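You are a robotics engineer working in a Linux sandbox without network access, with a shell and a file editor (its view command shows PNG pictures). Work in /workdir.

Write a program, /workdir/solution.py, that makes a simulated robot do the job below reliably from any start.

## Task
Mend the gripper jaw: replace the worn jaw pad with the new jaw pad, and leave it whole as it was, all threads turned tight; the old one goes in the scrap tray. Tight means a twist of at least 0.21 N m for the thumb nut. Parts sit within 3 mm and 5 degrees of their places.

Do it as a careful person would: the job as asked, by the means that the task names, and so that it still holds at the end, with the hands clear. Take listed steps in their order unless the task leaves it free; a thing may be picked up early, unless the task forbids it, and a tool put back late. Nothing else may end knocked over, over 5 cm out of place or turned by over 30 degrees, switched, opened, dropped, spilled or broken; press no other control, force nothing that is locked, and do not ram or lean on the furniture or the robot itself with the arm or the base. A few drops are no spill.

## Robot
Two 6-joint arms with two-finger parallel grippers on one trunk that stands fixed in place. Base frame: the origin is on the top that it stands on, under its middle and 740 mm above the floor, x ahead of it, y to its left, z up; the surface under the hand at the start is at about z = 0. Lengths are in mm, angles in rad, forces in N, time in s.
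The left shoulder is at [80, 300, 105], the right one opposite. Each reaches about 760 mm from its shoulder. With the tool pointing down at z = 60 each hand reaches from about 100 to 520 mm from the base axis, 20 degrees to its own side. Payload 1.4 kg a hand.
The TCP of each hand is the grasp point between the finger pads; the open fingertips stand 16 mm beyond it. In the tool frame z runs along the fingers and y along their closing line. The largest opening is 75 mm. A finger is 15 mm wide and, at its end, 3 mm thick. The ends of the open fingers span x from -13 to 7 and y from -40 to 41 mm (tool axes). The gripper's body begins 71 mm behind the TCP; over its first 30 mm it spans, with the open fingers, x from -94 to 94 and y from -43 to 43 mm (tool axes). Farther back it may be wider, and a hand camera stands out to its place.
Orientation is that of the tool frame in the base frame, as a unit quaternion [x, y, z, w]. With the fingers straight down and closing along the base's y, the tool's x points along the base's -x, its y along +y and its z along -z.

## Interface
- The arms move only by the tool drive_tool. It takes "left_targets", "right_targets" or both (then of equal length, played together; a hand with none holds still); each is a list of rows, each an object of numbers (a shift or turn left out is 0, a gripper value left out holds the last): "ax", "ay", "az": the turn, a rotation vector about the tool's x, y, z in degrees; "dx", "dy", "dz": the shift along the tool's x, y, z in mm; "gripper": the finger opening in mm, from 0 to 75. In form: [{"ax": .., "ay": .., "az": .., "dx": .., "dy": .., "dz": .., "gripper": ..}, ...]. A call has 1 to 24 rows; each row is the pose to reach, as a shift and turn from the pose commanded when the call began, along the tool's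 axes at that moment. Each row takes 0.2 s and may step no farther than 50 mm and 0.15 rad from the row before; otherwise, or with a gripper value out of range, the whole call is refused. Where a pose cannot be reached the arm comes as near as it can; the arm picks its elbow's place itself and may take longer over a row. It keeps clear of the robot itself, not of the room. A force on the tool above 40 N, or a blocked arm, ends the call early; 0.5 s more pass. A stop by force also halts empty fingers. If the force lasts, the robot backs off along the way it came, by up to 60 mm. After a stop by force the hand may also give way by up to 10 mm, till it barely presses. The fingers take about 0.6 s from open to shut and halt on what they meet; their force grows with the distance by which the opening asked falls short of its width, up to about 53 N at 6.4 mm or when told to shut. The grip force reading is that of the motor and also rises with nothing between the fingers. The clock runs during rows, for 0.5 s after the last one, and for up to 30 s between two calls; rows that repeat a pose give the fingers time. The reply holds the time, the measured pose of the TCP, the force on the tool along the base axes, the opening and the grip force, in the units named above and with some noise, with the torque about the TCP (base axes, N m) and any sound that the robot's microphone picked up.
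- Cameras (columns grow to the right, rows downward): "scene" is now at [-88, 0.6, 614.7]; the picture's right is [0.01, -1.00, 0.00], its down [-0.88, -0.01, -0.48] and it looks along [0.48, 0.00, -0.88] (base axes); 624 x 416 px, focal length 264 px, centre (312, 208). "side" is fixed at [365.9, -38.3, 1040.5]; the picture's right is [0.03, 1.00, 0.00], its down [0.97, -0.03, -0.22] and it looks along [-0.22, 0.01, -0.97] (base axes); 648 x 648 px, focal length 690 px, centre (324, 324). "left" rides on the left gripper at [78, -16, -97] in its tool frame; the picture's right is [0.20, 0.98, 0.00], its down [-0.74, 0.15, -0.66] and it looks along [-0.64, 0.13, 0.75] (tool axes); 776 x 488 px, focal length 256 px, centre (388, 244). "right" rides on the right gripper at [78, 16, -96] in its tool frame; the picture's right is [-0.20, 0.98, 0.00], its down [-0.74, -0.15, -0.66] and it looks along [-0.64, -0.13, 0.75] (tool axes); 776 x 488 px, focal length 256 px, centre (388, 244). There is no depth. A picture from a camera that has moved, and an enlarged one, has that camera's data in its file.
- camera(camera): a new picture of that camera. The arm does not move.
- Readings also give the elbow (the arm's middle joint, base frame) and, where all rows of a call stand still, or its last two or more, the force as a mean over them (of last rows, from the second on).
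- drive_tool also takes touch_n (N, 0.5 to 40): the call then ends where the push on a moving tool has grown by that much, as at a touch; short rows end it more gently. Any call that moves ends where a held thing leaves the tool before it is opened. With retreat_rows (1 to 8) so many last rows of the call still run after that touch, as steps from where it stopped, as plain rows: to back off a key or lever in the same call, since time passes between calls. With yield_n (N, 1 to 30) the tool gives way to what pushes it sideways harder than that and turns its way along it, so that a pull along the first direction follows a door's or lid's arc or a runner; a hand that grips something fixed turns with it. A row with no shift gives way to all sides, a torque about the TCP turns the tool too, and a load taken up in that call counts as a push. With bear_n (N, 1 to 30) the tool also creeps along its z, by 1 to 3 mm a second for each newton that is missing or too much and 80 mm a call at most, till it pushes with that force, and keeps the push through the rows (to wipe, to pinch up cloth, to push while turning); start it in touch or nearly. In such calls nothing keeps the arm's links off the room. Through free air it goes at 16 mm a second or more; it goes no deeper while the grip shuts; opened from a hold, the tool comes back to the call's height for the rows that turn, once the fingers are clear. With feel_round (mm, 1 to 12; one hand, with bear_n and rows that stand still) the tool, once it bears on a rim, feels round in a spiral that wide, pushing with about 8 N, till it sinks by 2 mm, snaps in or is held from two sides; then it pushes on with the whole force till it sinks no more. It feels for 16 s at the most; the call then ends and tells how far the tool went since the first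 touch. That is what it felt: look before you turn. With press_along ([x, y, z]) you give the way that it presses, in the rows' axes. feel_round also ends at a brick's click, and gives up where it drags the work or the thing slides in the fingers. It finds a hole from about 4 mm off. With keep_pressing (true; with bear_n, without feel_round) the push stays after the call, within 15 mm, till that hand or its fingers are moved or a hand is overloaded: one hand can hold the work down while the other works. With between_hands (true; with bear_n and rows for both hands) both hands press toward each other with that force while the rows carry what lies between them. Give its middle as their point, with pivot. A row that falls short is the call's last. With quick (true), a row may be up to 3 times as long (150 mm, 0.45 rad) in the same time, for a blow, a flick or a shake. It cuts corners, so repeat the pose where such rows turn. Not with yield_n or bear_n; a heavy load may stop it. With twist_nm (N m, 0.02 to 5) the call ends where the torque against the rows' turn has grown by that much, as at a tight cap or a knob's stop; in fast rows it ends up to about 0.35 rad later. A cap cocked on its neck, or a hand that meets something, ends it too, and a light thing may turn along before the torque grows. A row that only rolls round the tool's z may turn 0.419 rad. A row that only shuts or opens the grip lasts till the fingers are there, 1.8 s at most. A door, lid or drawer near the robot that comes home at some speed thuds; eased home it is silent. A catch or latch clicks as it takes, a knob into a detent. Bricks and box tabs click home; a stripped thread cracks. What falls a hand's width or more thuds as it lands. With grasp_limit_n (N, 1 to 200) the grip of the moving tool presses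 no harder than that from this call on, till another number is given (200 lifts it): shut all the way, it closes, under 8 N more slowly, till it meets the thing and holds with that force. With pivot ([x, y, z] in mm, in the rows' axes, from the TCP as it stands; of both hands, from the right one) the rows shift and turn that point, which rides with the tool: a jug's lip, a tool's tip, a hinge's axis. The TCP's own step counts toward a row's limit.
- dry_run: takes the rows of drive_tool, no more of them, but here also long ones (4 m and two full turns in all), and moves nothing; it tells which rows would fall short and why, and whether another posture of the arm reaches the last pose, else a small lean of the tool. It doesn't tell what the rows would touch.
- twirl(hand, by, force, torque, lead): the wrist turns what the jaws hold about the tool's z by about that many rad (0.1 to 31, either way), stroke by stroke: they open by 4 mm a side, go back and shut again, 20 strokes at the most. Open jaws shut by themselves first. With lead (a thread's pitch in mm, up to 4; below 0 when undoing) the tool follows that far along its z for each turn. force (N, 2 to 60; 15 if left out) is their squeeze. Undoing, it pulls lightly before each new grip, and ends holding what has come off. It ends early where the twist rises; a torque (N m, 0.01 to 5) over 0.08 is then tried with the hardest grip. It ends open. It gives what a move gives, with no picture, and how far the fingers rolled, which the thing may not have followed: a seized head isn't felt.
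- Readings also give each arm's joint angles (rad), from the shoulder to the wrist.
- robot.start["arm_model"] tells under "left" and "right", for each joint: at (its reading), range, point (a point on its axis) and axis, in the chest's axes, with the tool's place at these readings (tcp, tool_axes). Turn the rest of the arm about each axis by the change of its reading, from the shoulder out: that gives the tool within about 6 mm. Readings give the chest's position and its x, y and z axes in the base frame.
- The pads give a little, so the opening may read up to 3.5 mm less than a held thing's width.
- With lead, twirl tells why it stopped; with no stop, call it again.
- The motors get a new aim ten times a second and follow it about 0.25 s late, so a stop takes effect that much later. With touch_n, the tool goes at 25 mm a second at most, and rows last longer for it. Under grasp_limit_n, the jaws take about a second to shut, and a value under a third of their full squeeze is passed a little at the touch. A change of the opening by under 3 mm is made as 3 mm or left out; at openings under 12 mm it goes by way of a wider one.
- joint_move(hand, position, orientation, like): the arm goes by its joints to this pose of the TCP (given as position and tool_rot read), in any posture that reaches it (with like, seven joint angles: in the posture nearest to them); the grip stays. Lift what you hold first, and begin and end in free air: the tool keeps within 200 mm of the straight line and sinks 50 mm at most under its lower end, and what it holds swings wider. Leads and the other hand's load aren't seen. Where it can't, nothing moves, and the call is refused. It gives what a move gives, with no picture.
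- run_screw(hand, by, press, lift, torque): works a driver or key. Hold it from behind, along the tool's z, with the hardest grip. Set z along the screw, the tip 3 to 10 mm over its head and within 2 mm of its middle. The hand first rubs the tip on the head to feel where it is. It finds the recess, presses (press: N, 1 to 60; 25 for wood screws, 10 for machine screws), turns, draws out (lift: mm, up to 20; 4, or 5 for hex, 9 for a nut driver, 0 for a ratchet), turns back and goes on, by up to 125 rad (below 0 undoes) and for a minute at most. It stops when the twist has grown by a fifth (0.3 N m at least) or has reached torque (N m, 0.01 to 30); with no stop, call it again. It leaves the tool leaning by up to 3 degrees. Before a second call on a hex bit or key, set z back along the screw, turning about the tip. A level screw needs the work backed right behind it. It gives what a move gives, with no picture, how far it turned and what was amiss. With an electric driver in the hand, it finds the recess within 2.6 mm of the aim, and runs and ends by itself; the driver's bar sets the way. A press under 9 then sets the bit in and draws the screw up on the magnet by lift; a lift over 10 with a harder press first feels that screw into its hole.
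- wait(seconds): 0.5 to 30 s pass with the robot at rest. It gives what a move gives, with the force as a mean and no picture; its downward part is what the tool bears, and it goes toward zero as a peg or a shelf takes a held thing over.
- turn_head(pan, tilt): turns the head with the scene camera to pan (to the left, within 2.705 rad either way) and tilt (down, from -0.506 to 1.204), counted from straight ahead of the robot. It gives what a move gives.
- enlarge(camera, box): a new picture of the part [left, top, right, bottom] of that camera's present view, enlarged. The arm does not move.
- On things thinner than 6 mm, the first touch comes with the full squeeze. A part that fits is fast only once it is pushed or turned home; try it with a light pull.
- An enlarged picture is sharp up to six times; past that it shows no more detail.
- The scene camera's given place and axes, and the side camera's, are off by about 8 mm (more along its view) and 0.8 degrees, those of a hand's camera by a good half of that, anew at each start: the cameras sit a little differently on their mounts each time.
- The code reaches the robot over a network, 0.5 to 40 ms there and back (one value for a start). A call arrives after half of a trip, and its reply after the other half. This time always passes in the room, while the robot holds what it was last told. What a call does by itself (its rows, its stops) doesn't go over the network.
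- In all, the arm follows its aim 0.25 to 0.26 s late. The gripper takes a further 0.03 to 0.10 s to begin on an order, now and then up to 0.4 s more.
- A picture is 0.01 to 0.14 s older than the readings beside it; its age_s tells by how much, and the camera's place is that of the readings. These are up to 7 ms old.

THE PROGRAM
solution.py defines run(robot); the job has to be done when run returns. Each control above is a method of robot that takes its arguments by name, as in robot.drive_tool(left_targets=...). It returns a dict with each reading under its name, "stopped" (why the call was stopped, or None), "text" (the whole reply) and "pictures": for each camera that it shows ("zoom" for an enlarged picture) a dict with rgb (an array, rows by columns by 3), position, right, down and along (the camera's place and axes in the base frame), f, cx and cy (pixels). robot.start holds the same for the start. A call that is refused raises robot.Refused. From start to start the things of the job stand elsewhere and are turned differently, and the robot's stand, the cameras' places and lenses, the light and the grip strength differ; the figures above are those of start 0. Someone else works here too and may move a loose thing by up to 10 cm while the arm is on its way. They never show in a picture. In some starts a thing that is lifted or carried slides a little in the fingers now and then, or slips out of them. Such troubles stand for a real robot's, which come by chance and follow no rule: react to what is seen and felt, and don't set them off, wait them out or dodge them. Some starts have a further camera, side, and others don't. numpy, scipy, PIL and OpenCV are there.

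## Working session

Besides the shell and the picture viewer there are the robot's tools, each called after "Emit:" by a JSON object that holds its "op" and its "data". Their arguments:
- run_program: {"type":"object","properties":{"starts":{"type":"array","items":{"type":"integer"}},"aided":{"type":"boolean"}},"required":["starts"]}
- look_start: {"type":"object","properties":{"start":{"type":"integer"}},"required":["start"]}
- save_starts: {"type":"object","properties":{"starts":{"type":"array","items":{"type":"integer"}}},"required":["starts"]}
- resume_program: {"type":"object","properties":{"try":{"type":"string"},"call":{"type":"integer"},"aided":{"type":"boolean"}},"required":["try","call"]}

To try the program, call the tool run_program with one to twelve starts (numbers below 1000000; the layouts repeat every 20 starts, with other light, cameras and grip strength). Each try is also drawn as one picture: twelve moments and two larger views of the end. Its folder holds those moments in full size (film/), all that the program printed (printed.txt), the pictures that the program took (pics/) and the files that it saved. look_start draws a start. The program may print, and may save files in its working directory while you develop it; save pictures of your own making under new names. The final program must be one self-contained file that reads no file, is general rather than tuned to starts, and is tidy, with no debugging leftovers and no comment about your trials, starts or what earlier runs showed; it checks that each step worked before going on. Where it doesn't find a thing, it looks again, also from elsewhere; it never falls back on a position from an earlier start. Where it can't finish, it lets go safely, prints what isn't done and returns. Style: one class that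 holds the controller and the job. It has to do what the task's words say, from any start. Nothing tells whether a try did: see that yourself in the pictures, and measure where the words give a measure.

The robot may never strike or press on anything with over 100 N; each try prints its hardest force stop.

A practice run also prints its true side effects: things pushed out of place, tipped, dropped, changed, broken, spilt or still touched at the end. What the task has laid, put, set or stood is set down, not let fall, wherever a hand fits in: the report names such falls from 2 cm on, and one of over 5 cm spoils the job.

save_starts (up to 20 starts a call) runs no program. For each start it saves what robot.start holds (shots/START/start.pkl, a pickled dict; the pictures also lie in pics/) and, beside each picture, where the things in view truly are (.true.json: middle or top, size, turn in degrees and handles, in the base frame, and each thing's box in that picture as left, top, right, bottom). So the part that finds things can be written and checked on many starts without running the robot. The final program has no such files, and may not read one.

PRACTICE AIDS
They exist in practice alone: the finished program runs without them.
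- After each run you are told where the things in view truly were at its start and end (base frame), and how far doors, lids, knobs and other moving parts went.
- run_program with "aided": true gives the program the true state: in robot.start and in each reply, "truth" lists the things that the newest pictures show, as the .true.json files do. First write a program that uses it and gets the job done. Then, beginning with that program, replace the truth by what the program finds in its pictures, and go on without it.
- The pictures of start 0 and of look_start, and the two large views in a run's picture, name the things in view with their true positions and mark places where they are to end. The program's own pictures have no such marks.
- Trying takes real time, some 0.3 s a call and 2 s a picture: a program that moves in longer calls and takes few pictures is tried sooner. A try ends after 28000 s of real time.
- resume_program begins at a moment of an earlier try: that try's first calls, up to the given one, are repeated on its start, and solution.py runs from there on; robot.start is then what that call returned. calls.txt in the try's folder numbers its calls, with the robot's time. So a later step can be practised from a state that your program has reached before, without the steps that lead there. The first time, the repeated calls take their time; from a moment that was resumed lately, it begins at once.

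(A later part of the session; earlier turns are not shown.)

```bash
cd /workdir/dev/src; cat a_geometry* b_vision* c_things*
```

```text
"""Replaces the worn pad of a gripper jaw.

Every thing is a set of convex solids whose outlines are fitted to the pictures. The fixture is the
reference: each look at it corrects a Kalman filter of the errors in the arm's readings."""
from contextlib import suppress
from functools import lru_cache
from itertools import product
from types import SimpleNamespace

import cv2
import numpy as np
from numpy.linalg import inv as inverse
from scipy.spatial import ConvexHull
from scipy.spatial.transform import Rotation

# Rough colours of the materials, compared as brightness, red-green and yellow-blue on a log scale.
PAINTS = dict(table=(175, 150, 110), blue=(42, 70, 97), steel=(150, 140, 125), black=(53, 50, 46),
              brass=(134, 97, 26), orange=(180, 80, 28), brown=(110, 72, 47), red=(150, 25, 20),
              finger=(42, 40, 38))
PAINT = {name: i for i, name in enumerate(PAINTS)}
OPPONENT = np.array([[1 / 3, 1 / 3, 1 / 3], [1.6, -1.6, 0], [0.8, 0.8, -1.6]], np.float32)
SHADES = np.log(np.array(list(PAINTS.values())) + 12.0) @ OPPONENT.T
MAP_ORIGIN, MAP_SIZE = (100, 700), (750, 1400)


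def pose(position=(0, 0, 0), turn=(0, 0, 0)):
    """A 4 x 4 pose from a position and a rotation vector or matrix."""
    out = np.eye(4)
    turn = np.asarray(turn, float)
    out[:3, :3] = turn if turn.ndim == 2 else cv2.Rodrigues(turn)[0]
    out[:3, 3] = position
    return out


def carry(a, points):
    return np.asarray(points, float) @ a[:3, :3].T + a[:3, 3]


def rotvec(a):
    return Rotation.from_matrix(a[:3, :3]).as_rotvec()


def gap(a, b):
    """The shift and turn, in base axes, that lead from pose a to pose b."""
    return np.r_[b[:3, 3] - a[:3, 3], rotvec(b[:3, :3] @ a[:3, :3].T)]


def nudge(a, step):
    return pose(a[:3, 3] + step[:3], pose(turn=step[3:])[:3, :3] @ a[:3, :3])


def raised(a, by):
    return pose((0, 0, by)) @ a


def spin(degrees):
    return pose(turn=(0, 0, np.radians(degrees)))


def heading(a):
    """The direction of a pose's x axis, seen from above, in degrees."""
    return np.degrees(np.arctan2(a[1, 0], a[0, 0]))


def tilt(a):
    return np.degrees(np.arccos(np.clip(a[2, 2], -1, 1)))


def slant(tool):
    """How far a tool's fingers point away from straight down, in degrees."""
    return 180 - tilt(tool)


def wrap(degrees):
    return (degrees + 180) % 360 - 180


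def downward(position, yaw, lean=0):
    """A tool pose with the fingers down, the camera toward yaw and the hand leaning that way."""
    return pose(position) @ spin(yaw) @ pose(turn=(np.pi, 0, 0)) @ pose(turn=(0, -np.radians(lean), 0))


def squared(offset):
    """The nearest pose in the tool's frame with a thing, or a rail of it, square between the fingers."""
    up = offset[:3, 2] * [1, 0, 1] / np.linalg.norm(offset[[0, 2], 2])
    across = np.array([0, np.copysign(1, offset[1, 0]), 0])
    return pose((offset[0, 3], RAIL * round(offset[1, 3] / RAIL), offset[2, 3]),
                np.column_stack([across, np.cross(up, across), up]))


def solid(points, paint, traced=True):
    """A convex solid; one that is not traced only hides what lies behind it."""
    points = np.asarray(points, float)
    hull = ConvexHull(points)
    edges = [(*sorted(set(hull.simplices[i]) & set(hull.simplices[j])), i, j)
             for i, near in enumerate(hull.neighbors) for j in near
             if i < j and hull.equations[i, :3] @ hull.equations[j, :3] < 1 - 1e-9]
    edges = np.array(edges)
    middle = (points.min(0) + points.max(0)) / 2
    return dict(points=points, planes=np.unique(hull.equations.round(7), axis=0), ends=edges[:, :2],
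                faces=hull.equations[edges[:, 2:]], paint=PAINT[paint], traced=traced,
                middle=middle, radius=np.linalg.norm(points - middle, axis=1).max())


def block(x, y, z, paint, bevel=0.0, traced=True):
    """A box between the given limits, with its edges bevelled."""
    corners = np.array([(a, b, c) for a in x for b in y for c in z], float)
    if bevel:
        inward = np.sign(corners.mean(0) - corners) * bevel
        corners = np.vstack([corners + inward * keep for keep in 1 - np.eye(3)])
    return solid(corners, paint, traced)


def drum(x, y, radius, z, paint, traced=True):
    angles = np.arange(28) * 2 * np.pi / 28
    return solid([(x + radius * np.cos(a), y + radius * np.sin(a), h) for a in angles for h in z],
                 paint, traced)


def wire(shapes, spacing):
    """Points along the edges of some solids."""
    points = np.vstack([np.linspace(a, b, 2 + int(np.linalg.norm(a - b) / spacing))
                        for shape in shapes for a, b in shape['points'][shape['ends']]])
    return points[np.unique((points / spacing).round(), axis=0, return_index=True)[1]]


def cells(points):
    """The places of points in a map of the work area that has a cell for each millimetre."""
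    return np.clip(points[..., :2] + MAP_ORIGIN, 0, np.array(MAP_SIZE) - 1).astype(np.int32)


def cover(chart, points, value):
    cv2.fillConvexPoly(chart, cv2.convexHull(cells(points)[:, ::-1].copy()), value)


def lookup(chart, points):
    return chart[tuple(np.moveaxis(cells(points), -1, 0))]


def headroom(relief, points):
    """How far a set of points stays above a map of heights."""
    return (points[..., 2] - lookup(relief, points)).min(-1)


@lru_cache
def hand_points(opening):
    """Points on the edges of the fingers and, with a margin, of the gripper's body, the camera and the wrist."""
    fingers = [shape for shape in finger_shapes(opening) if shape['traced']]
    section = ((-100, -110), (-100, -48), (-55, -37), (8, -50), (8, -110))
    body = [solid([(x, side * (opening / 2 + 27), z) for x, z in section for side in (1, -1)], 'finger'),
            block((0, 103), (-35, 35), (-135, -88), 'finger'), drum(-44, 0, 75, (-230, -148), 'finger')]
    return np.vstack([wire(fingers, 3), wire(body, 8)])


def finger_shapes(opening):
    tip = np.array([[5.4, 0, 16], [-4.5, 0, 16], [6.3, 2.5, 16.2]])
    knee = np.array([[-15.2, -0.1, 4.5], [6.3, 8, -14.8], [6, -0.2, 7.7]])
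    root = np.array([[-62.6, 2.8, -49.7], [7.6, 24.2, -55], [-1.3, 2, -55]])
    shapes = [block((-100, 12), (-75, 75), (-110, -54), 'finger', traced=False)]
    for side in (1, -1):
        for points in (np.vstack([tip, knee]), np.vstack([knee, root])):
            shapes.append(solid((points + [0, opening / 2, 0]) * [1, side, 1], 'finger'))
    shapes += [block((-66, -25), (side * opening / 2 - 28, side * opening / 2 + 28), (-60, -47), 'finger',
                     traced=False) for side in (1, -1)]
    return shapes


def camera_pose(picture):
    return pose(picture['position'], rotvec(np.transpose([picture[k] for k in ('right', 'down', 'along')])))


def dulled(picture):
    """A picture with the glints on brass painted over."""
    red, green, blue = np.moveaxis(picture['rgb'], -1, 0)
    glint = (red > 245) & (green > 185) & (blue < 0.65 * green)
    return dict(picture, rgb=np.where(glint[..., None], np.uint8(PAINTS['brass']), picture['rgb']))


def project(picture, points):
    """Pixels of points that are given in the camera's frame."""
    return points[..., :2] / points[..., 2:] * picture['f'] + [picture['cx'], picture['cy']]


def shows(picture, points):
    ahead = carry(inverse(picture['pose']), points)
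    pixels = project(picture, ahead)
    return (ahead[:, 2] > 0).all() and (pixels > 0).all() and (pixels < picture['rgb'].shape[1::-1]).all()


def rays(picture, pixels):
    flat = (np.asarray(pixels, float) - [picture['cx'], picture['cy']]) / picture['f']
    return np.concatenate([flat, np.ones(flat.shape[:-1] + (1,))], axis=-1)


def cast(bodies, directions):
    """Depth and paint of what each ray from the camera meets first."""
    depth = np.full(len(directions), np.inf)
    paint = np.zeros(len(directions), int)
    for shapes, at in bodies.values():
        eye = inverse(at)[:3, 3]
        along = directions @ at[:3, :3]
        unit = along / np.linalg.norm(along, axis=1, keepdims=True)
        for shape in shapes:
            to = shape['middle'] - eye
            near = np.flatnonzero(to @ to - (unit @ to) ** 2 < shape['radius'] ** 2)
            if not len(near):
                continue
            slope = along[near] @ shape['planes'][:, :3].T
            slope[slope == 0] = 1e-12
            reach = -(shape['planes'][:, :3] @ eye + shape['planes'][:, 3]) / slope
            enter = np.where(slope < 0, reach, -np.inf).max(1)
            leave = np.where(slope > 0, reach, np.inf).min(1)
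            hit = (enter < leave) & (enter > 0) & (enter < depth[near])
            depth[near[hit]], paint[near[hit]] = enter[hit], shape['paint']
    return depth, paint


def in_view(picture, bodies):
    """Some bodies, and the hands as they stood for a picture, in the camera's frame."""
    return {name: (shapes, inverse(picture['pose']) @ at)
            for name, (shapes, at) in {**picture['hands'], **bodies}.items()}


def outline(picture, bodies, moving, spacing):
    """Points on the visible outlines of the moving bodies, in the camera's frame, with their outward
    normals in the picture and the colour contrast that is to be expected across them."""
    bodies = in_view(picture, bodies)
    found = [np.zeros((0, 6))]
    for shapes, at in (bodies[name] for name in moving):
        eye = np.append(inverse(at)[:3, 3], 1)
        for shape in shapes:
            front = shape['faces'] @ eye > 0
            ends = shape['ends'][front[:, 0] != front[:, 1]]
            if not shape['traced'] or not len(ends):
                continue
            corners = carry(at, shape['points'])
            a, b = corners[ends[:, 0]], corners[ends[:, 1]]
            length = np.linalg.norm(b - a, axis=1) * picture['f'] / np.maximum((a + b)[:, 2] / 2, 60)
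            count = np.ceil(np.clip(length / spacing, 0.5, 150)).astype(int)
            edge = np.repeat(np.arange(len(ends)), count)
            share = (np.arange(len(edge)) - np.repeat(np.cumsum(count) - count, count) + 0.5) / count[edge]
            across = np.cross(a, b)[edge]
            across *= -np.sign(across @ corners.mean(0))[:, None]
            found.append(np.column_stack([a[edge] + (b - a)[edge] * share[:, None], across[:, :2],
                                          np.full(len(edge), shape['paint'])]))
    found = np.vstack(found)
    found = found[found[:, 2] > 25]
    pixels = project(picture, found[:, :3])
    height, width = picture['rgb'].shape[:2]
    inside = ((pixels > 4) & (pixels < [width - 4, height - 4])).all(1)
    found, pixels = found[inside], pixels[inside]
    normals = found[:, 3:5] / np.linalg.norm(found[:, 3:5], axis=1, keepdims=True)
    depth, paint = (x.reshape(4, -1) for x in cast(bodies, rays(
        picture, np.vstack([pixels + k * normals for k in (-0.05, 0.05, -2.5, 2.5)]))))
    seen = ((depth[0] > found[:, 2] - 3) & (depth[1] > found[:, 2] - 0.5) & (paint[0] == found[:, 5])
            & (paint[0] != paint[1]) & (paint[2] == paint[0]) & (paint[3] == paint[1]))
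    contrast = SHADES[paint[1]] - SHADES[paint[0]]
    seen &= np.linalg.norm(contrast, axis=1) > 0.4
    return found[seen, :3], normals[seen], contrast[seen]


def profiles(picture, pixels, normals, contrast, stride, half):
    """How well each place along each normal matches its expected edge, and the edge strength."""
    blurred = picture.setdefault('blurred', {})
    if stride not in blurred:
        blurred[stride] = cv2.GaussianBlur(picture['rgb'].astype(np.float32), (0, 0), 0.65 * stride)
    steps = np.arange(-half - 2, half + 3) * stride
    lines = pixels[:, None] + steps[None, :, None] * normals[:, None] - 0.5
    sideways = (normals[:, ::-1] * [1, -1])[:, None] * 1.3 * stride
    colour = sum(cv2.remap(blurred[stride], (lines + k * sideways).astype(np.float32), None, cv2.INTER_LINEAR,
                           borderMode=cv2.BORDER_REPLICATE) for k in (-1, 0, 1)) / 3
    shade = np.log(colour + 12) @ OPPONENT.T
    jump = shade[:, 4:] - shade[:, :-4]
    size = np.linalg.norm(contrast, axis=1)[:, None]
    along = np.einsum('nsc,nc->ns', jump, contrast) / size
    agreement = np.clip(along / (np.linalg.norm(jump, axis=2) + 0.03), 0, 1)
    match = np.clip(along / (0.6 * size), 0, 1) * agreement ** 2
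    strength = np.linalg.norm(colour[:, 3:-1] - colour[:, 1:-3], axis=2)
    return match, strength


def coarse_step(slope, match, spread, state, sigma):
    """The motion, sought by sampling, that puts most outline points on matching edges."""
    random = np.random.default_rng(0)
    pick = slice(None, None, 1 + len(slope) // 350)
    slope, match = slope[pick], np.ascontiguousarray(match[pick], np.float32)
    mean, scatter = np.zeros(6), np.diag(spread ** 2) * 1.5
    for blur in (4, 3, 2.2, 1.6, 1.2, 1, 0.8):
        wide = cv2.GaussianBlur(cv2.dilate(match, np.ones((1, 2 * int(blur / 2) + 1))), (21, 1), blur)
        wide[:, [0, -1]] = 0
        tries = random.multivariate_normal(mean, scatter, 1200, method='cholesky')
        places = np.clip(tries @ slope.T + 40.5, 0, 80).astype(int)
        score = wide[np.arange(len(slope)), places].mean(1) - 0.002 * (((state + tries) / sigma) ** 2).sum(1)
        best = tries[np.argsort(score)[-40:]]
        mean, scatter = best.mean(0), 1.6 * np.cov(best.T) + np.diag(spread ** 2) * 1e-4
    return mean


def fine_step(slope, match, strength, state, sigma):
    """A robust least-squares step onto the nearest edges, the share of points that then lie on one,
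    and the step's covariance."""
    index = np.arange(len(slope))
    peak = (strength[:, 1:-1] >= strength[:, :-2]) & (strength[:, 1:-1] > strength[:, 2:])
    worth = peak * match[:, 1:-1] * np.sqrt(strength[:, 1:-1]) * np.exp(-np.arange(-5, 6) ** 2 / 40)
    at = worth.argmax(1) + 1
    before, top, after = (strength[index, at + k] for k in (-1, 0, 1))
    offset = at - 6 + np.clip(0.5 * (before - after) / np.minimum(before - 2 * top + after, -1e-6), -1, 1)
    trust = np.where((worth.max(1) > 0) & (match[index, at] > 0.15), np.minimum(2 * match[index, at], 1), 0)
    step = np.zeros(6)
    for scale in (3, 2, 1.5, 1, 1):
        weight = trust / (1 + ((offset - slope @ step) / scale) ** 2) / 9
        normal = slope.T @ (slope * weight[:, None]) + np.diag(sigma ** -2)
        step = np.linalg.solve(normal, slope.T @ (weight * offset) - state / sigma ** 2)
    found = (trust > 0) & (np.abs(offset - slope @ step) < 2)
    return step, found.sum() / max(len(found), 60), inverse(normal)


def fit(pictures, bodies, moving, frame, sigma):
    """Moves some bodies as one until their outlines lie on the pictures' edges.

    The motion is sought along and about the axes of frame, with the given standard deviations. Returns
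    the motion, the share of the outline that was found in the pictures, and the motion's covariance."""
    sigma = np.asarray(sigma, float)
    state, spread = np.zeros(6), sigma
    motion, share, doubt = np.eye(4), 0.0, np.diag(sigma ** 2)
    for coarse in (True, True, False, False, False):
        moved = {name: (shapes, motion @ at if name in moving else at) for name, (shapes, at) in bodies.items()}
        rows = []
        for picture in pictures:
            points, normals, contrast = outline(picture, moved, moving, 8 if coarse else 5)
            if len(points) < 4:
                continue
            axes = inverse(picture['pose']) @ frame @ pose(state[:3])
            pull = np.column_stack([normals, -(normals * points[:, :2]).sum(1) / points[:, 2]])
            pull *= picture['f'] / points[:, 2:]
            slope = np.hstack([pull @ axes[:3, :3], np.cross(points - axes[:3, 3], pull) @ axes[:3, :3]])
            span = 3 * np.percentile(np.linalg.norm(slope * spread, axis=1), 80)
            stride, half = (int(np.clip(np.ceil(span / 40), 1, 8)), 40) if coarse else (1, 6)
            rows.append((slope / stride, *profiles(picture, project(picture, points), normals, contrast,
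                                                   stride, half)))
        if not rows:
            return np.eye(4), 0.0, np.diag(sigma ** 2)
        slope, match, strength = (np.vstack(part) for part in zip(*rows))
        if coarse:
            step, spread = coarse_step(slope, match, spread, state, sigma), spread * 0.35
        else:
            step, share, doubt = fine_step(slope, match, strength, state, sigma)
        state = state + step
        motion = frame @ pose(state[:3], state[3:]) @ inverse(frame)
    return motion, share, doubt


def classify(rgb):
    """The paint of each pixel, with the table as the measure of the light; hue tells brown from shadows."""
    shade = np.log(rgb + 12.0) @ OPPONENT.T
    table = np.linalg.norm(shade - SHADES[PAINT['table']], axis=2) < 0.7
    if table.sum() > 500:
        shade += SHADES[PAINT['table']] - np.median(shade[table], axis=0)
    paints = np.linalg.norm((shade[:, :, None] - SHADES[:-1]) * [0.6, 1, 1], axis=3).argmin(2)
    by_hue = np.take([PAINT['table'], PAINT['brown'], PAINT['red']], np.digitize(shade[..., 1], (0.36, 1)))
    return np.where(paints == PAINT['brown'], by_hue, paints)


def top_view(picture, height):
    """The work area seen from above, as if all of it lay at this height: its points and their paints."""
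    x, y = np.meshgrid(np.arange(-60, 620, GRID), np.arange(-600, 600, GRID), indexing='ij')
    points = np.dstack([x, y, np.full(x.shape, height)])
    ahead = carry(inverse(picture['pose']), points)
    ahead[..., 2] = np.maximum(ahead[..., 2], 1)
    pixels = (project(picture, ahead) - 0.5).astype(np.float32)
    seen = ((pixels >= 0) & (pixels <= np.array(picture['rgb'].shape[1::-1]) - 1)).all(2)
    return points, np.where(seen, classify(cv2.remap(picture['rgb'], pixels, None, cv2.INTER_LINEAR)), -1)


def candidates(picture, kind, allowed):
    """The three level poses at which a patch of a thing's paint and size best stands out from its surroundings."""
    points, paints = top_view(picture, kind.level)
    mask, size = (paints == PAINT[kind.paint]).astype(np.float32), kind.size
    reach = int(np.hypot(*size) / 2 / GRID) + 8
    u, v = np.mgrid[-reach:reach + 1, -reach:reach + 1] * GRID
    yaws = [0] if size[0] == size[1] else range(-90, 90, 6)
    scores = []
    for c, s in zip(np.cos(np.radians(yaws)), np.sin(np.radians(yaws))):
        beyond = np.maximum(np.abs(c * u + s * v) - size[0] / 2, np.abs(c * v - s * u) - size[1] / 2)
        inside, around = beyond < 0, (beyond > 4) & (beyond < 16)
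        scores.append(cv2.filter2D(mask, -1, (inside / inside.sum() - around / around.sum()).astype(np.float32)))
    score, best = np.max(scores, axis=0) * allowed(points), np.argmax(scores, axis=0)
    found = []
    while len(found) < 3 and score.max() > 0.15:
        peak = np.unravel_index(score.argmax(), score.shape)
        found.append(pose((*points[peak][:2], 0)) @ spin(yaws[best[peak]]))
        score[np.linalg.norm(points - points[peak], axis=2) < min(max(size) * 0.8, 180)] = 0
    return found


def silhouette(picture, bodies, paint):
    """A measure for points that are meant to lie on a thing of this paint: 1 where the picture shows
    that paint, down to -1 at a given distance from it, and in between where known bodies hide them."""
    small = cv2.resize(picture['rgb'], None, fx=1 / 3, fy=1 / 3, interpolation=cv2.INTER_AREA)
    height, width = small.shape[:2]
    pixels = 3 * np.dstack(np.meshgrid(np.arange(width), np.arange(height))).reshape(-1, 2) + 1.5
    depth, known = (x.reshape(height, width) for x in cast(in_view(picture, bodies), rays(picture, pixels)))
    other = (classify(small) != PAINT[paint]) | (known == PAINT[paint]) | (known == PAINT['finger'])
    away = np.minimum(cv2.distanceTransform(other.astype(np.uint8), cv2.DIST_L2, 3), width) * 3 / picture['f']
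    away, depth = np.pad(away, 1), np.pad(depth, 1)

    def measure(points, distance):
        ahead = np.maximum(carry(inverse(picture['pose']), points), (-np.inf, -np.inf, 1))
        column, row = np.moveaxis(np.clip(project(picture, ahead) / 3 + 1, 0, [width + 1, height + 1]), -1, 0)
        cell, far = (row.astype(int), column.astype(int)), ahead[..., 2]
        return np.where(far < depth[cell] + 4, 1 - 2 * np.minimum(away[cell] * far / distance, 1), 0.3)
    return measure


def likely_poses(silhouettes, relief, kind, near):
    """The poses in which a thing rests low on something and fits into its silhouettes, with their scores.

    One is sought, by hill climbing, for each way that it lies flat and each that it leans; the best is first."""
    random, points, found = np.random.default_rng(0), kind.wire - kind.core, []
    arms = np.hypot(*np.abs(points).max(0)[[[1, 0, 0], [2, 2, 1]]])
    relief = cv2.erode(relief, np.ones((5, 5)))
    for roll, leans in product(np.radians(kind.rests), (False, True)):
        turns = Rotation.from_euler('yxz', random.normal((roll, 0, 0), (0.4 * leans, 0.15 * leans, 9), (900, 3)))
        places = random.normal(near, 18 + arms[2] / 6, (900, 3))
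        for stride in np.geomspace(10, 0.5, 14):
            clouds = points @ turns.inv().as_matrix()
            places[:, 2] -= headroom(relief, clouds + places[:, None])
            clouds += places[:, None]
            score = np.mean([measure(clouds, 3 + 2 * stride).mean(1) for measure in silhouettes], axis=0)
            parents = np.repeat(np.argsort(clouds[..., 2].mean(1) / 300 - score)[:10], 24)
            steps = random.normal(0, stride, (240, 7)) * random.random((240, 1)) * (np.arange(240) % 24 > 0)[:, None]
            places = places[parents] + steps[:, :3]
            turns = (Rotation.from_euler('z', steps[:, 6:] / arms[2]) * turns[parents]
                     * Rotation.from_rotvec(leans * steps[:, 3:6] / arms))
        found.append((score[parents[0]], pose(places[0], turns[0].as_matrix()) @ pose(-kind.core)))
    return sorted(found, key=lambda option: -option[0])


def pad_shapes(paint, width=30.0, sunk=False):
    """The solids of a rubber pad. It gets narrower in a grip, and a pocket hides its flange's sides."""
    k = width / 30
    body = [(k * x * side, y * end, z) for x, y, z in ((15, 49, 4), (15, 49, 20), (13.8, 48.6, 24.5))
            for side in (1, -1) for end in (1, -1)]
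    return [block((-22 * k, 22 * k), (-56, 56), (3.7 * sunk, 4), paint), solid(body, paint),
            block((-13 * k, 13 * k), (-46.5, 46.5), (24.5, 26), paint)]


def ring(outer, inner, z, paint):
    """Four blocks round an opening; outer and inner are half sizes."""
    return [shape for k in (1, -1) for shape in (
        block((-outer[0], outer[0]), (k * inner[1], k * outer[1]), z, paint),
        block((k * inner[0], k * outer[0]), (-inner[1], inner[1]), z, paint))]


def tray_shapes():
    rim = np.vstack([drum(x, y, 8.5, (3, 34.3), 'red')['points'] for x in (-46, 46) for y in (-76, 76)])
    walls = [rim[k * rim[:, axis] > limit] for axis, limit in ((0, 51), (1, 81)) for k in (1, -1)]
    corners = [rim[(j * rim[:, 0] > 49) & (k * rim[:, 1] > 79)] for j in (1, -1) for k in (1, -1)]
    return [solid(points, 'red') for points in walls + corners + [np.minimum(rim, (99, 99, TRAY_FLOOR))]]


def thing(shapes, paint, size, level, **handling):
    """A kind of thing: its solids (origin under its middle, length along y), and the paint, size and
    height of the patch that it shows from above."""
    return SimpleNamespace(shapes=shapes, paint=paint, size=size, level=level, **handling,
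                           points=np.vstack([shape['points'] for shape in shapes]))


def part(shapes, paint, size, level, core, **handling):
    """A kind of thing that is handled.

    core: the height of the middle of a grip
    grips: for each grip its turn about the thing's length, its place across the thing, the width between the
        fingers, and how far the TCP stays short of the core; the plain grip from above is the first
    leans, shifts: the turns of the grip about its closing line, and its places along the length
    spare: how much shallower than a plain one a grip may be
    turns: the turns about its upright axis after which the thing looks the same
    rests: the turns about its length at which it can lie flat
    squeeze: the force of the grip
    rim, play: how far above its seat it meets a rim; how far beside and above that seat it is still home"""
    return thing(shapes, paint, size, level, wire=wire(shapes, max(size) / 25 + 3), core=np.array([0, 0, core]),
                 **handling)


def pad(paint):
    return part(pad_shapes(paint), paint, (44, 112), 12, core=13,
                grips=((0, 0, 29, 9.5), (90, 0, 25, 9.5), (-90, 0, 25, 9.5), (180, 0, 43, 19)),
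                leans=LEANS, shifts=(0, 39, -39), spare=10, turns=(0, 180), rests=(0, 110, 180),
                squeeze=35, rim=4, play=(1.9, 3.3))


STUD = {'left': 90, 'right': -90}
STUD_TOP, POCKET_FLOOR, BODY_TOP, FRAME_TOP, TRAY_FLOOR, PITCH = 55, 29, 33, 43, 4, 1.25
RAIL, NUT_SPAN, NUT_HOLD = 21, 27, 20
FULL_GRIP, SPARE_WIDTH = 200, 17
LEANS = (0, 10, -10, 20, -20, 28)
NUT = part([drum(0, 0, 14, (11, 24), 'brass'), drum(0, 0, 7.6, (0, 11), 'brass')], 'brass', (26, 26), 18,
           core=17.5, grips=((0, 0, NUT_SPAN, 2.5),), leans=(0, 15, -15, 28, -28, *range(40, 321, 5)), shifts=(0,),
           spare=12, turns=range(0, 360, 30), rests=(0, 90, 180), squeeze=FULL_GRIP, rim=12, play=(3, 9.5))
THINGS = {
    'fixture': thing([block((-45, 85), (-150, 150), (0, 10), 'blue', 1.8),
                      block((-30, 30), (-125, 125), (10, POCKET_FLOOR), 'steel')]
                     + ring((29.8, 124.8), (23, 57), (POCKET_FLOOR, BODY_TOP - 0.2), 'steel')
                     + [block((30, 76), (y - 16, y + 16), (10, 23), 'steel', 2.7) for y in (45, -45)]
                     + [drum(0, y, 3.9, (BODY_TOP, 54.5), 'steel') for y in STUD.values()],
                     'blue', (130, 300), 10),
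    'leaflet': thing([block((x, 195), (-220, 220), (0, 2 * x + 10), 'steel', traced=False) for x in range(0, 135, 10)],
                     'steel', (20, 420), 0),
    'tray': thing(tray_shapes(), 'red', (110, 170), 18),
    'frame': part(ring((26, 110), (16, 50), (0, 10), 'black'), 'black', (52, 220), 8,
                  core=5, grips=((0, 0, 52, 14), (0, RAIL, 10, 14), (0, -RAIL, 10, 14), (90, 0, 10, 14),
                                 (-90, 0, 10, 14)), leans=LEANS, shifts=(0, 30, -30, 70, -70),
                  spare=2, turns=(0, 180), rests=(0,), squeeze=FULL_GRIP, rim=22, play=(3, 5)),
    'worn pad': pad('brown'), 'new pad': pad('orange'),
    'left nut': NUT, 'right nut': NUT}
SEATS = {'worn pad': (0, 0, POCKET_FLOOR), 'new pad': (0, 0, POCKET_FLOOR), 'frame': (0, 0, BODY_TOP),
         'left nut': (0, STUD['left'], FRAME_TOP), 'right nut': (0, STUD['right'], FRAME_TOP)}


def relabelled(name, at, former):
    """Of the poses that look alike: a nut's with a level x axis, a frame's that is most like its former."""
    core = THINGS[name].core
    if THINGS[name] is NUT:
        turn = spin(np.degrees(np.arctan2(at[0, 2], -at[1, 2]))) @ pose(turn=(np.radians(tilt(at)), 0, 0))
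        return pose(carry(at, core)) @ turn @ pose(-core)
    if name == 'frame' and at[2, 2] < 0:
        at = at @ pose(2 * core, (0, np.pi, 0))
    return at @ spin(180 * (at[:3, 1] @ former[:3, 1] < 0))


def is_plain(name, grasp):
    """Whether a grasp comes from a thing's top, over its middle."""
    return slant(grasp) < 35 and (np.abs(carry(inverse(grasp), THINGS[name].core)[:2]) < (20, 10)).all()


def grasp_of(kind, grip, turn=0, shift=0, lean=0):
    """The tool's pose in a thing's frame."""
    side, across, _, short = grip
    return (spin(turn) @ pose(kind.core + (across, shift, 0), (0, np.radians(side), 0))
            @ downward((0, 0, 0), 90, lean) @ pose((0, 0, -short)))


HANDS = ('left', 'right')
JOINTS = [0, 1, 3, 4, 5, 6]
# Errors of an arm's readings: six joint offsets, two sags, the base's place, and play at the tool.
PLAY = np.array([0.7, 0.7, 0.7, 0.005, 0.005, 0.005])
ERROR = np.r_[0, -0.025, 0, 0, 0, 0, 0.025, 0.015, np.zeros(9)]
ERROR_SIGMA = np.r_[0.02, 0.015, 0.02, 0.025, 0.04, 0.06, 0.008, 0.008, 14, 12, 3, PLAY]
# Balls (x, y, z, radius) in the tool's frame that cover the hand.
HAND_BALLS = np.array([[0, 0, 0, 42], [75, 0, -100, 45], [-44, 0, -85, 65], [-44, 0, -170, 85]])
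GRID = 3.0
CRUISE = 98
SWEEP = 97
THREAD_START = 49.7
TIGHT, FIRM = 0.21, 0.35
CLEARANCE = 14
# How far a thing may be from where it is thought to be: shifts and turns in its own axes.
SEATED = (1.5, 1.5, 0.4, 0.004, 0.004, 0.015)
NEAR = (4, 4, 2, 0.015, 0.015, 0.04)
WIDE = (8, 8, 4, 0.03, 0.03, 0.06)
SHIFTED = (2, 2, 2, 0.01, 0.01, 0.01)
ASKEW = (3, 3, 3, 0.06, 0.06, 0.06)
CLEARING = [('left nut', 'on the table'), ('right nut', 'on the table'), ('frame', 'on the table')]
MENDING = [('worn pad', 'in the tray'), ('new pad', 'home'), ('frame', 'home'),
           ('left nut', 'home'), ('left nut', 'run down'), ('right nut', 'home'), ('right nut', 'run down'),
           ('right nut', 'snug'), ('left nut', 'tight'), ('right nut', 'tight')]
```

```bash
cd /workdir/dev/src; cat d_control*; 
```

```text
class Mender:
    def __init__(self, robot):
        self.robot = robot
        self.now = robot.start
        self.arms = robot.start['arm_model']
        self.chest = pose(robot.start['chest position'], np.transpose(robot.start['chest axes']))
        self.mount = {hand: inverse(self.read(hand)) @ camera_pose(robot.start['pictures'][hand])
                      for hand in HANDS}
        self.head_error = np.eye(4)
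        self.error = {hand: ERROR for hand in HANDS}
        self.doubt = {hand: np.diag(ERROR_SIGMA ** 2) for hand in HANDS}
        self.lying = {}
        self.bare = np.zeros(MAP_SIZE, np.uint8)
        self.held = {}
        self.span = {hand: NUT_SPAN for hand in HANDS}
        self.active = None
        self.drag = {}
        self.turned = set()
        self.tries = 0

    # ---- The arms

    def call(self, control, **arguments):
        try:
            reply = getattr(self.robot, control)(**arguments)
        except self.robot.Refused as refusal:
            raise RuntimeError(f'the robot refused a call: {refusal}') from refusal
        if 'left_position' in reply:
            self.now = reply
        return reply

    def read(self, hand):
        return pose(self.now[hand + '_position'], Rotation.from_quat(self.now[hand + '_tool_rot']).as_matrix())

    def joints(self, hand):
        return np.array(self.now[hand + '_joint angles'])[JOINTS]

    def width(self, hand):
        return self.now[hand + '_gripper_width']

    def base(self, hand):
        return carry(self.chest, self.arms[hand]['point'][0])[:2]

    def bearing(self, hand, point):
        """The direction from the arm's base to a point, in degrees."""
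        x, y = point[:2] - self.base(hand)
        return np.degrees(np.arctan2(y, x))

    def chain(self, hand, joints):
        """The tool's pose as it reads at these joint angles, its Jacobian, and how the errors move it."""
        arm, at, points, axes = self.arms[hand], self.chest, [], []
        for index, angle in zip(JOINTS, joints):
            axis = np.array(arm['axis'][index]) / np.linalg.norm(arm['axis'][index])
            point = np.array(arm['point'][index])
            points.append(carry(at, point))
            axes.append(at[:3, :3] @ axis)
            at = at @ pose(point, axis * (angle - arm['at'][index])) @ pose(-point)
        at = at @ pose(arm['tcp'], rotvec(np.transpose(arm['tool_axes'])))
        points, axes = np.array(points), np.array(axes)
        jacobian = np.vstack([np.cross(axes, at[:3, 3] - points).T, axes.T])
        load = (np.cross((points[4] + at[:3, 3]) / 2 - points, [0, 0, -1]) * axes).sum(1) / 300
        return at, jacobian, np.hstack([jacobian, (jacobian * load)[:, 1:3], np.eye(6)[:, :3], np.eye(6)])

    def tool(self, hand):
        """Where the tool truly is."""
        return nudge(self.read(hand), self.chain(hand, self.joints(hand))[2] @ self.error[hand])

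    def solve(self, hand, goal, joints):
        """The joint angles that bring the tool to goal, the readings' error there, and the miss."""
        weight = np.array([1, 1, 1, 200, 200, 200])
        for _ in range(25):
            at, jacobian, effect = self.chain(hand, joints)
            miss = gap(nudge(at, effect @ self.error[hand]), goal) * weight
            if np.linalg.norm(miss) < 0.05:
                break
            slope = jacobian * weight[:, None]
            step = np.linalg.solve(slope.T @ slope + 25 * np.eye(6), slope.T @ miss)
            joints = joints + step / max(1, np.abs(step).max() / 0.4)
        return joints, effect @ self.error[hand], np.linalg.norm(miss)

    def posture(self, hand, goal):
        """Joint angles that come near a pose, with the elbow up and the wrist above the fingers."""
        axes, bearing = self.arms[hand]['axis'], self.bearing(hand, carry(goal, HAND_BALLS[3, :3]))
        roll = wrap(heading(goal) - bearing - 180)
        return np.array([np.radians(bearing) * np.sign(axes[0][2]), 0.3, 1.7, 1.1, np.pi / 2,
                         np.radians(roll) * np.sign(axes[6][2])])

    def tipped(self, hand, goal):
        """A pose, tipped about the TCP as far as it takes to keep the wrist's pitch within its range."""
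        for _ in range(6):
            joints = self.solve(hand, goal, self.posture(hand, goal))[0]
            excess = joints[3] - self.arms[hand]['range'][JOINTS[3]][1] + 0.04
            if excess < 0.01:
                break
            goal = nudge(goal, np.r_[0, 0, 0, -min(0.7 * excess, 0.15) * self.chain(hand, joints)[1][3:, 3]])
        return goal

    def ease(self, hand, goal):
        """How far a pose stays from the joints' limits, and clear of and before the posts; below 0 it is barred."""
        joints = self.posture(hand, goal)
        if abs(joints[5]) > 2.35:
            return -1.0
        joints, _, miss = self.solve(hand, goal, joints)
        low, high = np.array(self.arms[hand]['range'])[JOINTS].T
        balls = carry(goal, HAND_BALLS[:, :3])[:, :2]
        room = min((np.linalg.norm(balls - post, axis=1) - HAND_BALLS[:, 3] - radius).min()
                   for post, radius in (((0, 0), 35), (self.base(hand), 45)))
        ahead = np.radians(80 + self.bearing(hand, balls[3]) * np.sign(self.base(hand)[1]))
        return -1.0 if miss > 1 or min(room, ahead) < 0 else min(*(joints - low), *(high - joints), room / 100, ahead)

    def rows(self, hand, steps, control='drive_tool', **options):
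        """Drives by poses that are given in the frame of the present command."""
        opening = {'gripper': options.pop('gripper')} if 'gripper' in options else {}
        rows, turn = [], np.zeros(3)
        for step in steps:
            short = rotvec(step)
            long = short * (1 - 2 * np.pi / max(np.linalg.norm(short), 0.1))
            turn = min(short, long, key=lambda option: np.linalg.norm(option - turn))
            rows.append(dict(zip(('dx', 'dy', 'dz', 'ax', 'ay', 'az'),
                                 np.r_[step[:3, 3], np.degrees(turn)].tolist()), **opening))
        return self.call(control, **{hand + '_targets': rows}, **options)

    def steps(self, hand, path):
        """Turns poses of the true tool into steps from the present command."""
        joints, back = self.joints(hand), inverse(self.read(hand))
        for goal in path:
            joints, error, _ = self.solve(hand, goal, joints)
            yield back @ nudge(goal, -error)

    def follow(self, hand, path, **options):
        """Leads the true tool through these poses; returns why it stopped early, if it did."""
        while path:
            steps, reached = [np.eye(4)], 0
            for goal in self.steps(hand, path[:24]):
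                start, step = steps[-1], gap(steps[-1], goal)
                parts = int(np.ceil(max(np.linalg.norm(step[:3]) / 45, np.linalg.norm(step[3:]) / 0.149, 1)))
                if len(steps) + parts > 25 and reached:
                    break
                steps += [nudge(start, step * (k + 1) / parts) for k in range(parts)]
                reached += 1
            reply, path = self.rows(hand, steps[1:25], **options), path[reached:]
            if reply['stopped'] or 'out of reach' in reply['text']:
                return reply['stopped'] or 'out of reach'
        return None

    def reaches(self, hand, goal, margin):
        """Asks the robot whether the hand, as far open as it is, can come down to a pose and all round it."""
        path = self.route(hand, raised(goal, 45))
        path = path[::1 + len(path) // 14] + [raised(goal, 45)]
        path += [pose((x * margin, y * margin, z)) @ goal
                 for z in (20, -2) for x, y in ((1, 0), (0, 1), (-1, 0), (0, -1))]
        return 'fall short' not in self.rows(hand, self.steps(hand, path), 'dry_run')['text']

    def line(self, hand, goal, stride=25, **options):
        start = self.tool(hand)
        step = gap(start, goal)
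        count = int(np.ceil(max(np.linalg.norm(step[:3]) / stride, np.linalg.norm(step[3:]) / 0.12, 1)))
        return self.follow(hand, [nudge(start, step * (k + 1) / count) for k in range(count)], **options)

    def settle(self, hand, goal, within, tries=4, **options):
        """Goes to a pose, and corrects what friction leaves over; tells whether nothing was in the way."""
        for _ in range(tries):
            tool = self.tool(hand)
            miss = gap(tool, goal)
            shift, turn = np.linalg.norm(miss[:3] * [1, 1, 0.6]), np.degrees(np.linalg.norm(miss[3:]))
            if shift < within and turn < within:
                break
            if (self.line(hand, nudge(tool, miss * np.repeat([0.7 if shift < 4 else 1, turn > 0.8], 3)), **options)
                    or self.now[hand + '_force'][2] > 10):
                return False
        return True

    def rise(self, hand, height, **options):
        for _ in range(3):
            start = self.tool(hand)
            lifts = np.linspace(0, height - start[2, 3], 2 + int(abs(height - start[2, 3]) / 25))[1:]
            if lifts[-1] < 3 or self.follow(hand, [self.tipped(hand, raised(start, by)) for by in lifts], **options):
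                break

    def route(self, hand, goal):
        """A way over everything to a pose: straight, but round the arm's base and within the roll's range."""
        height = max(self.carrying_height(hand), self.carrying_height(hand, goal), goal[2, 3])
        start, base = self.tool(hand), self.base(hand)
        ends = []
        for at in (start, goal):
            wrist, tip = self.bearing(hand, carry(at, HAND_BALLS[3, :3])), self.bearing(hand, at[:3, 3])
            roll = wrap(heading(at) - wrist - 180) + wrap(wrist - tip)
            ends.append(np.r_[at[:2, 3], np.linalg.norm(at[:2, 3] - base), roll,
                              rotvec(inverse(downward(at[:3, 3], heading(at))) @ at)])
        swing = abs(self.bearing(hand, start[:3, 3]) - self.bearing(hand, goal[:3, 3]))
        step = ends[1] - ends[0]
        count = int(np.ceil(max(np.linalg.norm(step[:2]) / 28, (swing + abs(step[3])) / 7.5, 2)))
        path = []
        for share in np.arange(1, count + 1) / count:
            now = ends[0] + step * share
            out = now[:2] - base
            point = base + out * max(1, min(now[2], 230) / np.linalg.norm(out))
            path.append(downward((*point, height), self.bearing(hand, point) + 180 + now[3]) @ pose(turn=now[4:]))
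        return [self.tipped(hand, at) for at in path + ([goal] if abs(goal[2, 3] - height) > 2 else [])]

    def cruise(self, hand, goal, **options):
        """Goes over everything to a pose; tells whether it got there."""
        self.rise(hand, self.carrying_height(hand))
        path = self.route(hand, goal)
        self.follow(hand, path, **options)
        return np.linalg.norm(gap(self.tool(hand), path[-1]) * np.repeat([1, 100], 3)) < 30

    def carrying_height(self, hand, tool=None):
        """The TCP's height at which the hand and its load, turned as in this pose, pass over everything."""
        tool, points, least = self.tool(hand) if tool is None else tool, hand_points(40), CRUISE
        if hand in self.held:
            name, offset = self.held[hand]
            points, least = np.vstack([points, carry(offset, THINGS[name].points)]), 0
        top = max([STUD_TOP] + [self.corners(name)[:, 2].max() for name in SEATS if name in self.lying])
        return max(least, top + CLEARANCE - (points @ tool[2, :3]).min())

    def over(self, hand, goal):
        """The pose at the carrying height over a pose of the tool."""
        return raised(goal, max(0, self.carrying_height(hand, goal) - goal[2, 3]))

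    def use(self, hand):
        """Clears the other hand out of the way."""
        if self.active not in (None, hand):
            self.rest(self.active)
        self.active = hand

    def rest(self, hand, bearing=50):
        """Takes the hand aside; where the robot itself bars the straight way, the arm goes by its joints."""
        bearing *= np.sign(self.base(hand)[1])
        goal = downward(carry(pose((*self.base(hand), 0)) @ spin(bearing), (215, 0, 115)), bearing + 180)
        if not (self.cruise(hand, goal) or self.cruise(hand, goal)):
            self.call('joint_move', hand=hand, position=goal[:3, 3].tolist(),
                      orientation=Rotation.from_matrix(goal[:3, :3]).as_quat().tolist(),
                      like=np.insert(self.posture(hand, goal), 2, 0).tolist())
        self.active = None

    def grip(self, hand, opening, force=FULL_GRIP):
        self.rows(hand, [np.eye(4)], gripper=opening, grasp_limit_n=force)

    def gripped(self, hand):
        return -6 < self.width(hand) - self.span[hand] < 3.5

    def release(self, hand):
        self.grip(hand, self.span[hand] + SPARE_WIDTH)

    def press(self, hand, force, **options):
        """Presses straight down till the tool sinks no more."""
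        for _ in range(1 if options else 9):
            start = self.tool(hand)
            self.rows(hand, [np.eye(4)] * 7, bear_n=force, press_along=(-start[2, :3]).tolist(), **options)
            if self.now['stopped'] or self.tool(hand)[2, 3] > start[2, 3] - 3:
                break

    def unload(self, hand):
        """Gives way to the force on the tool, so that the hand does not jump when it opens."""
        for _ in range(2):
            force = np.array(self.now[hand + '_force'])
            if np.linalg.norm(force) > 5:
                self.line(hand, pose(force * min(0.7, 12 / np.linalg.norm(force))) @ self.tool(hand))
```

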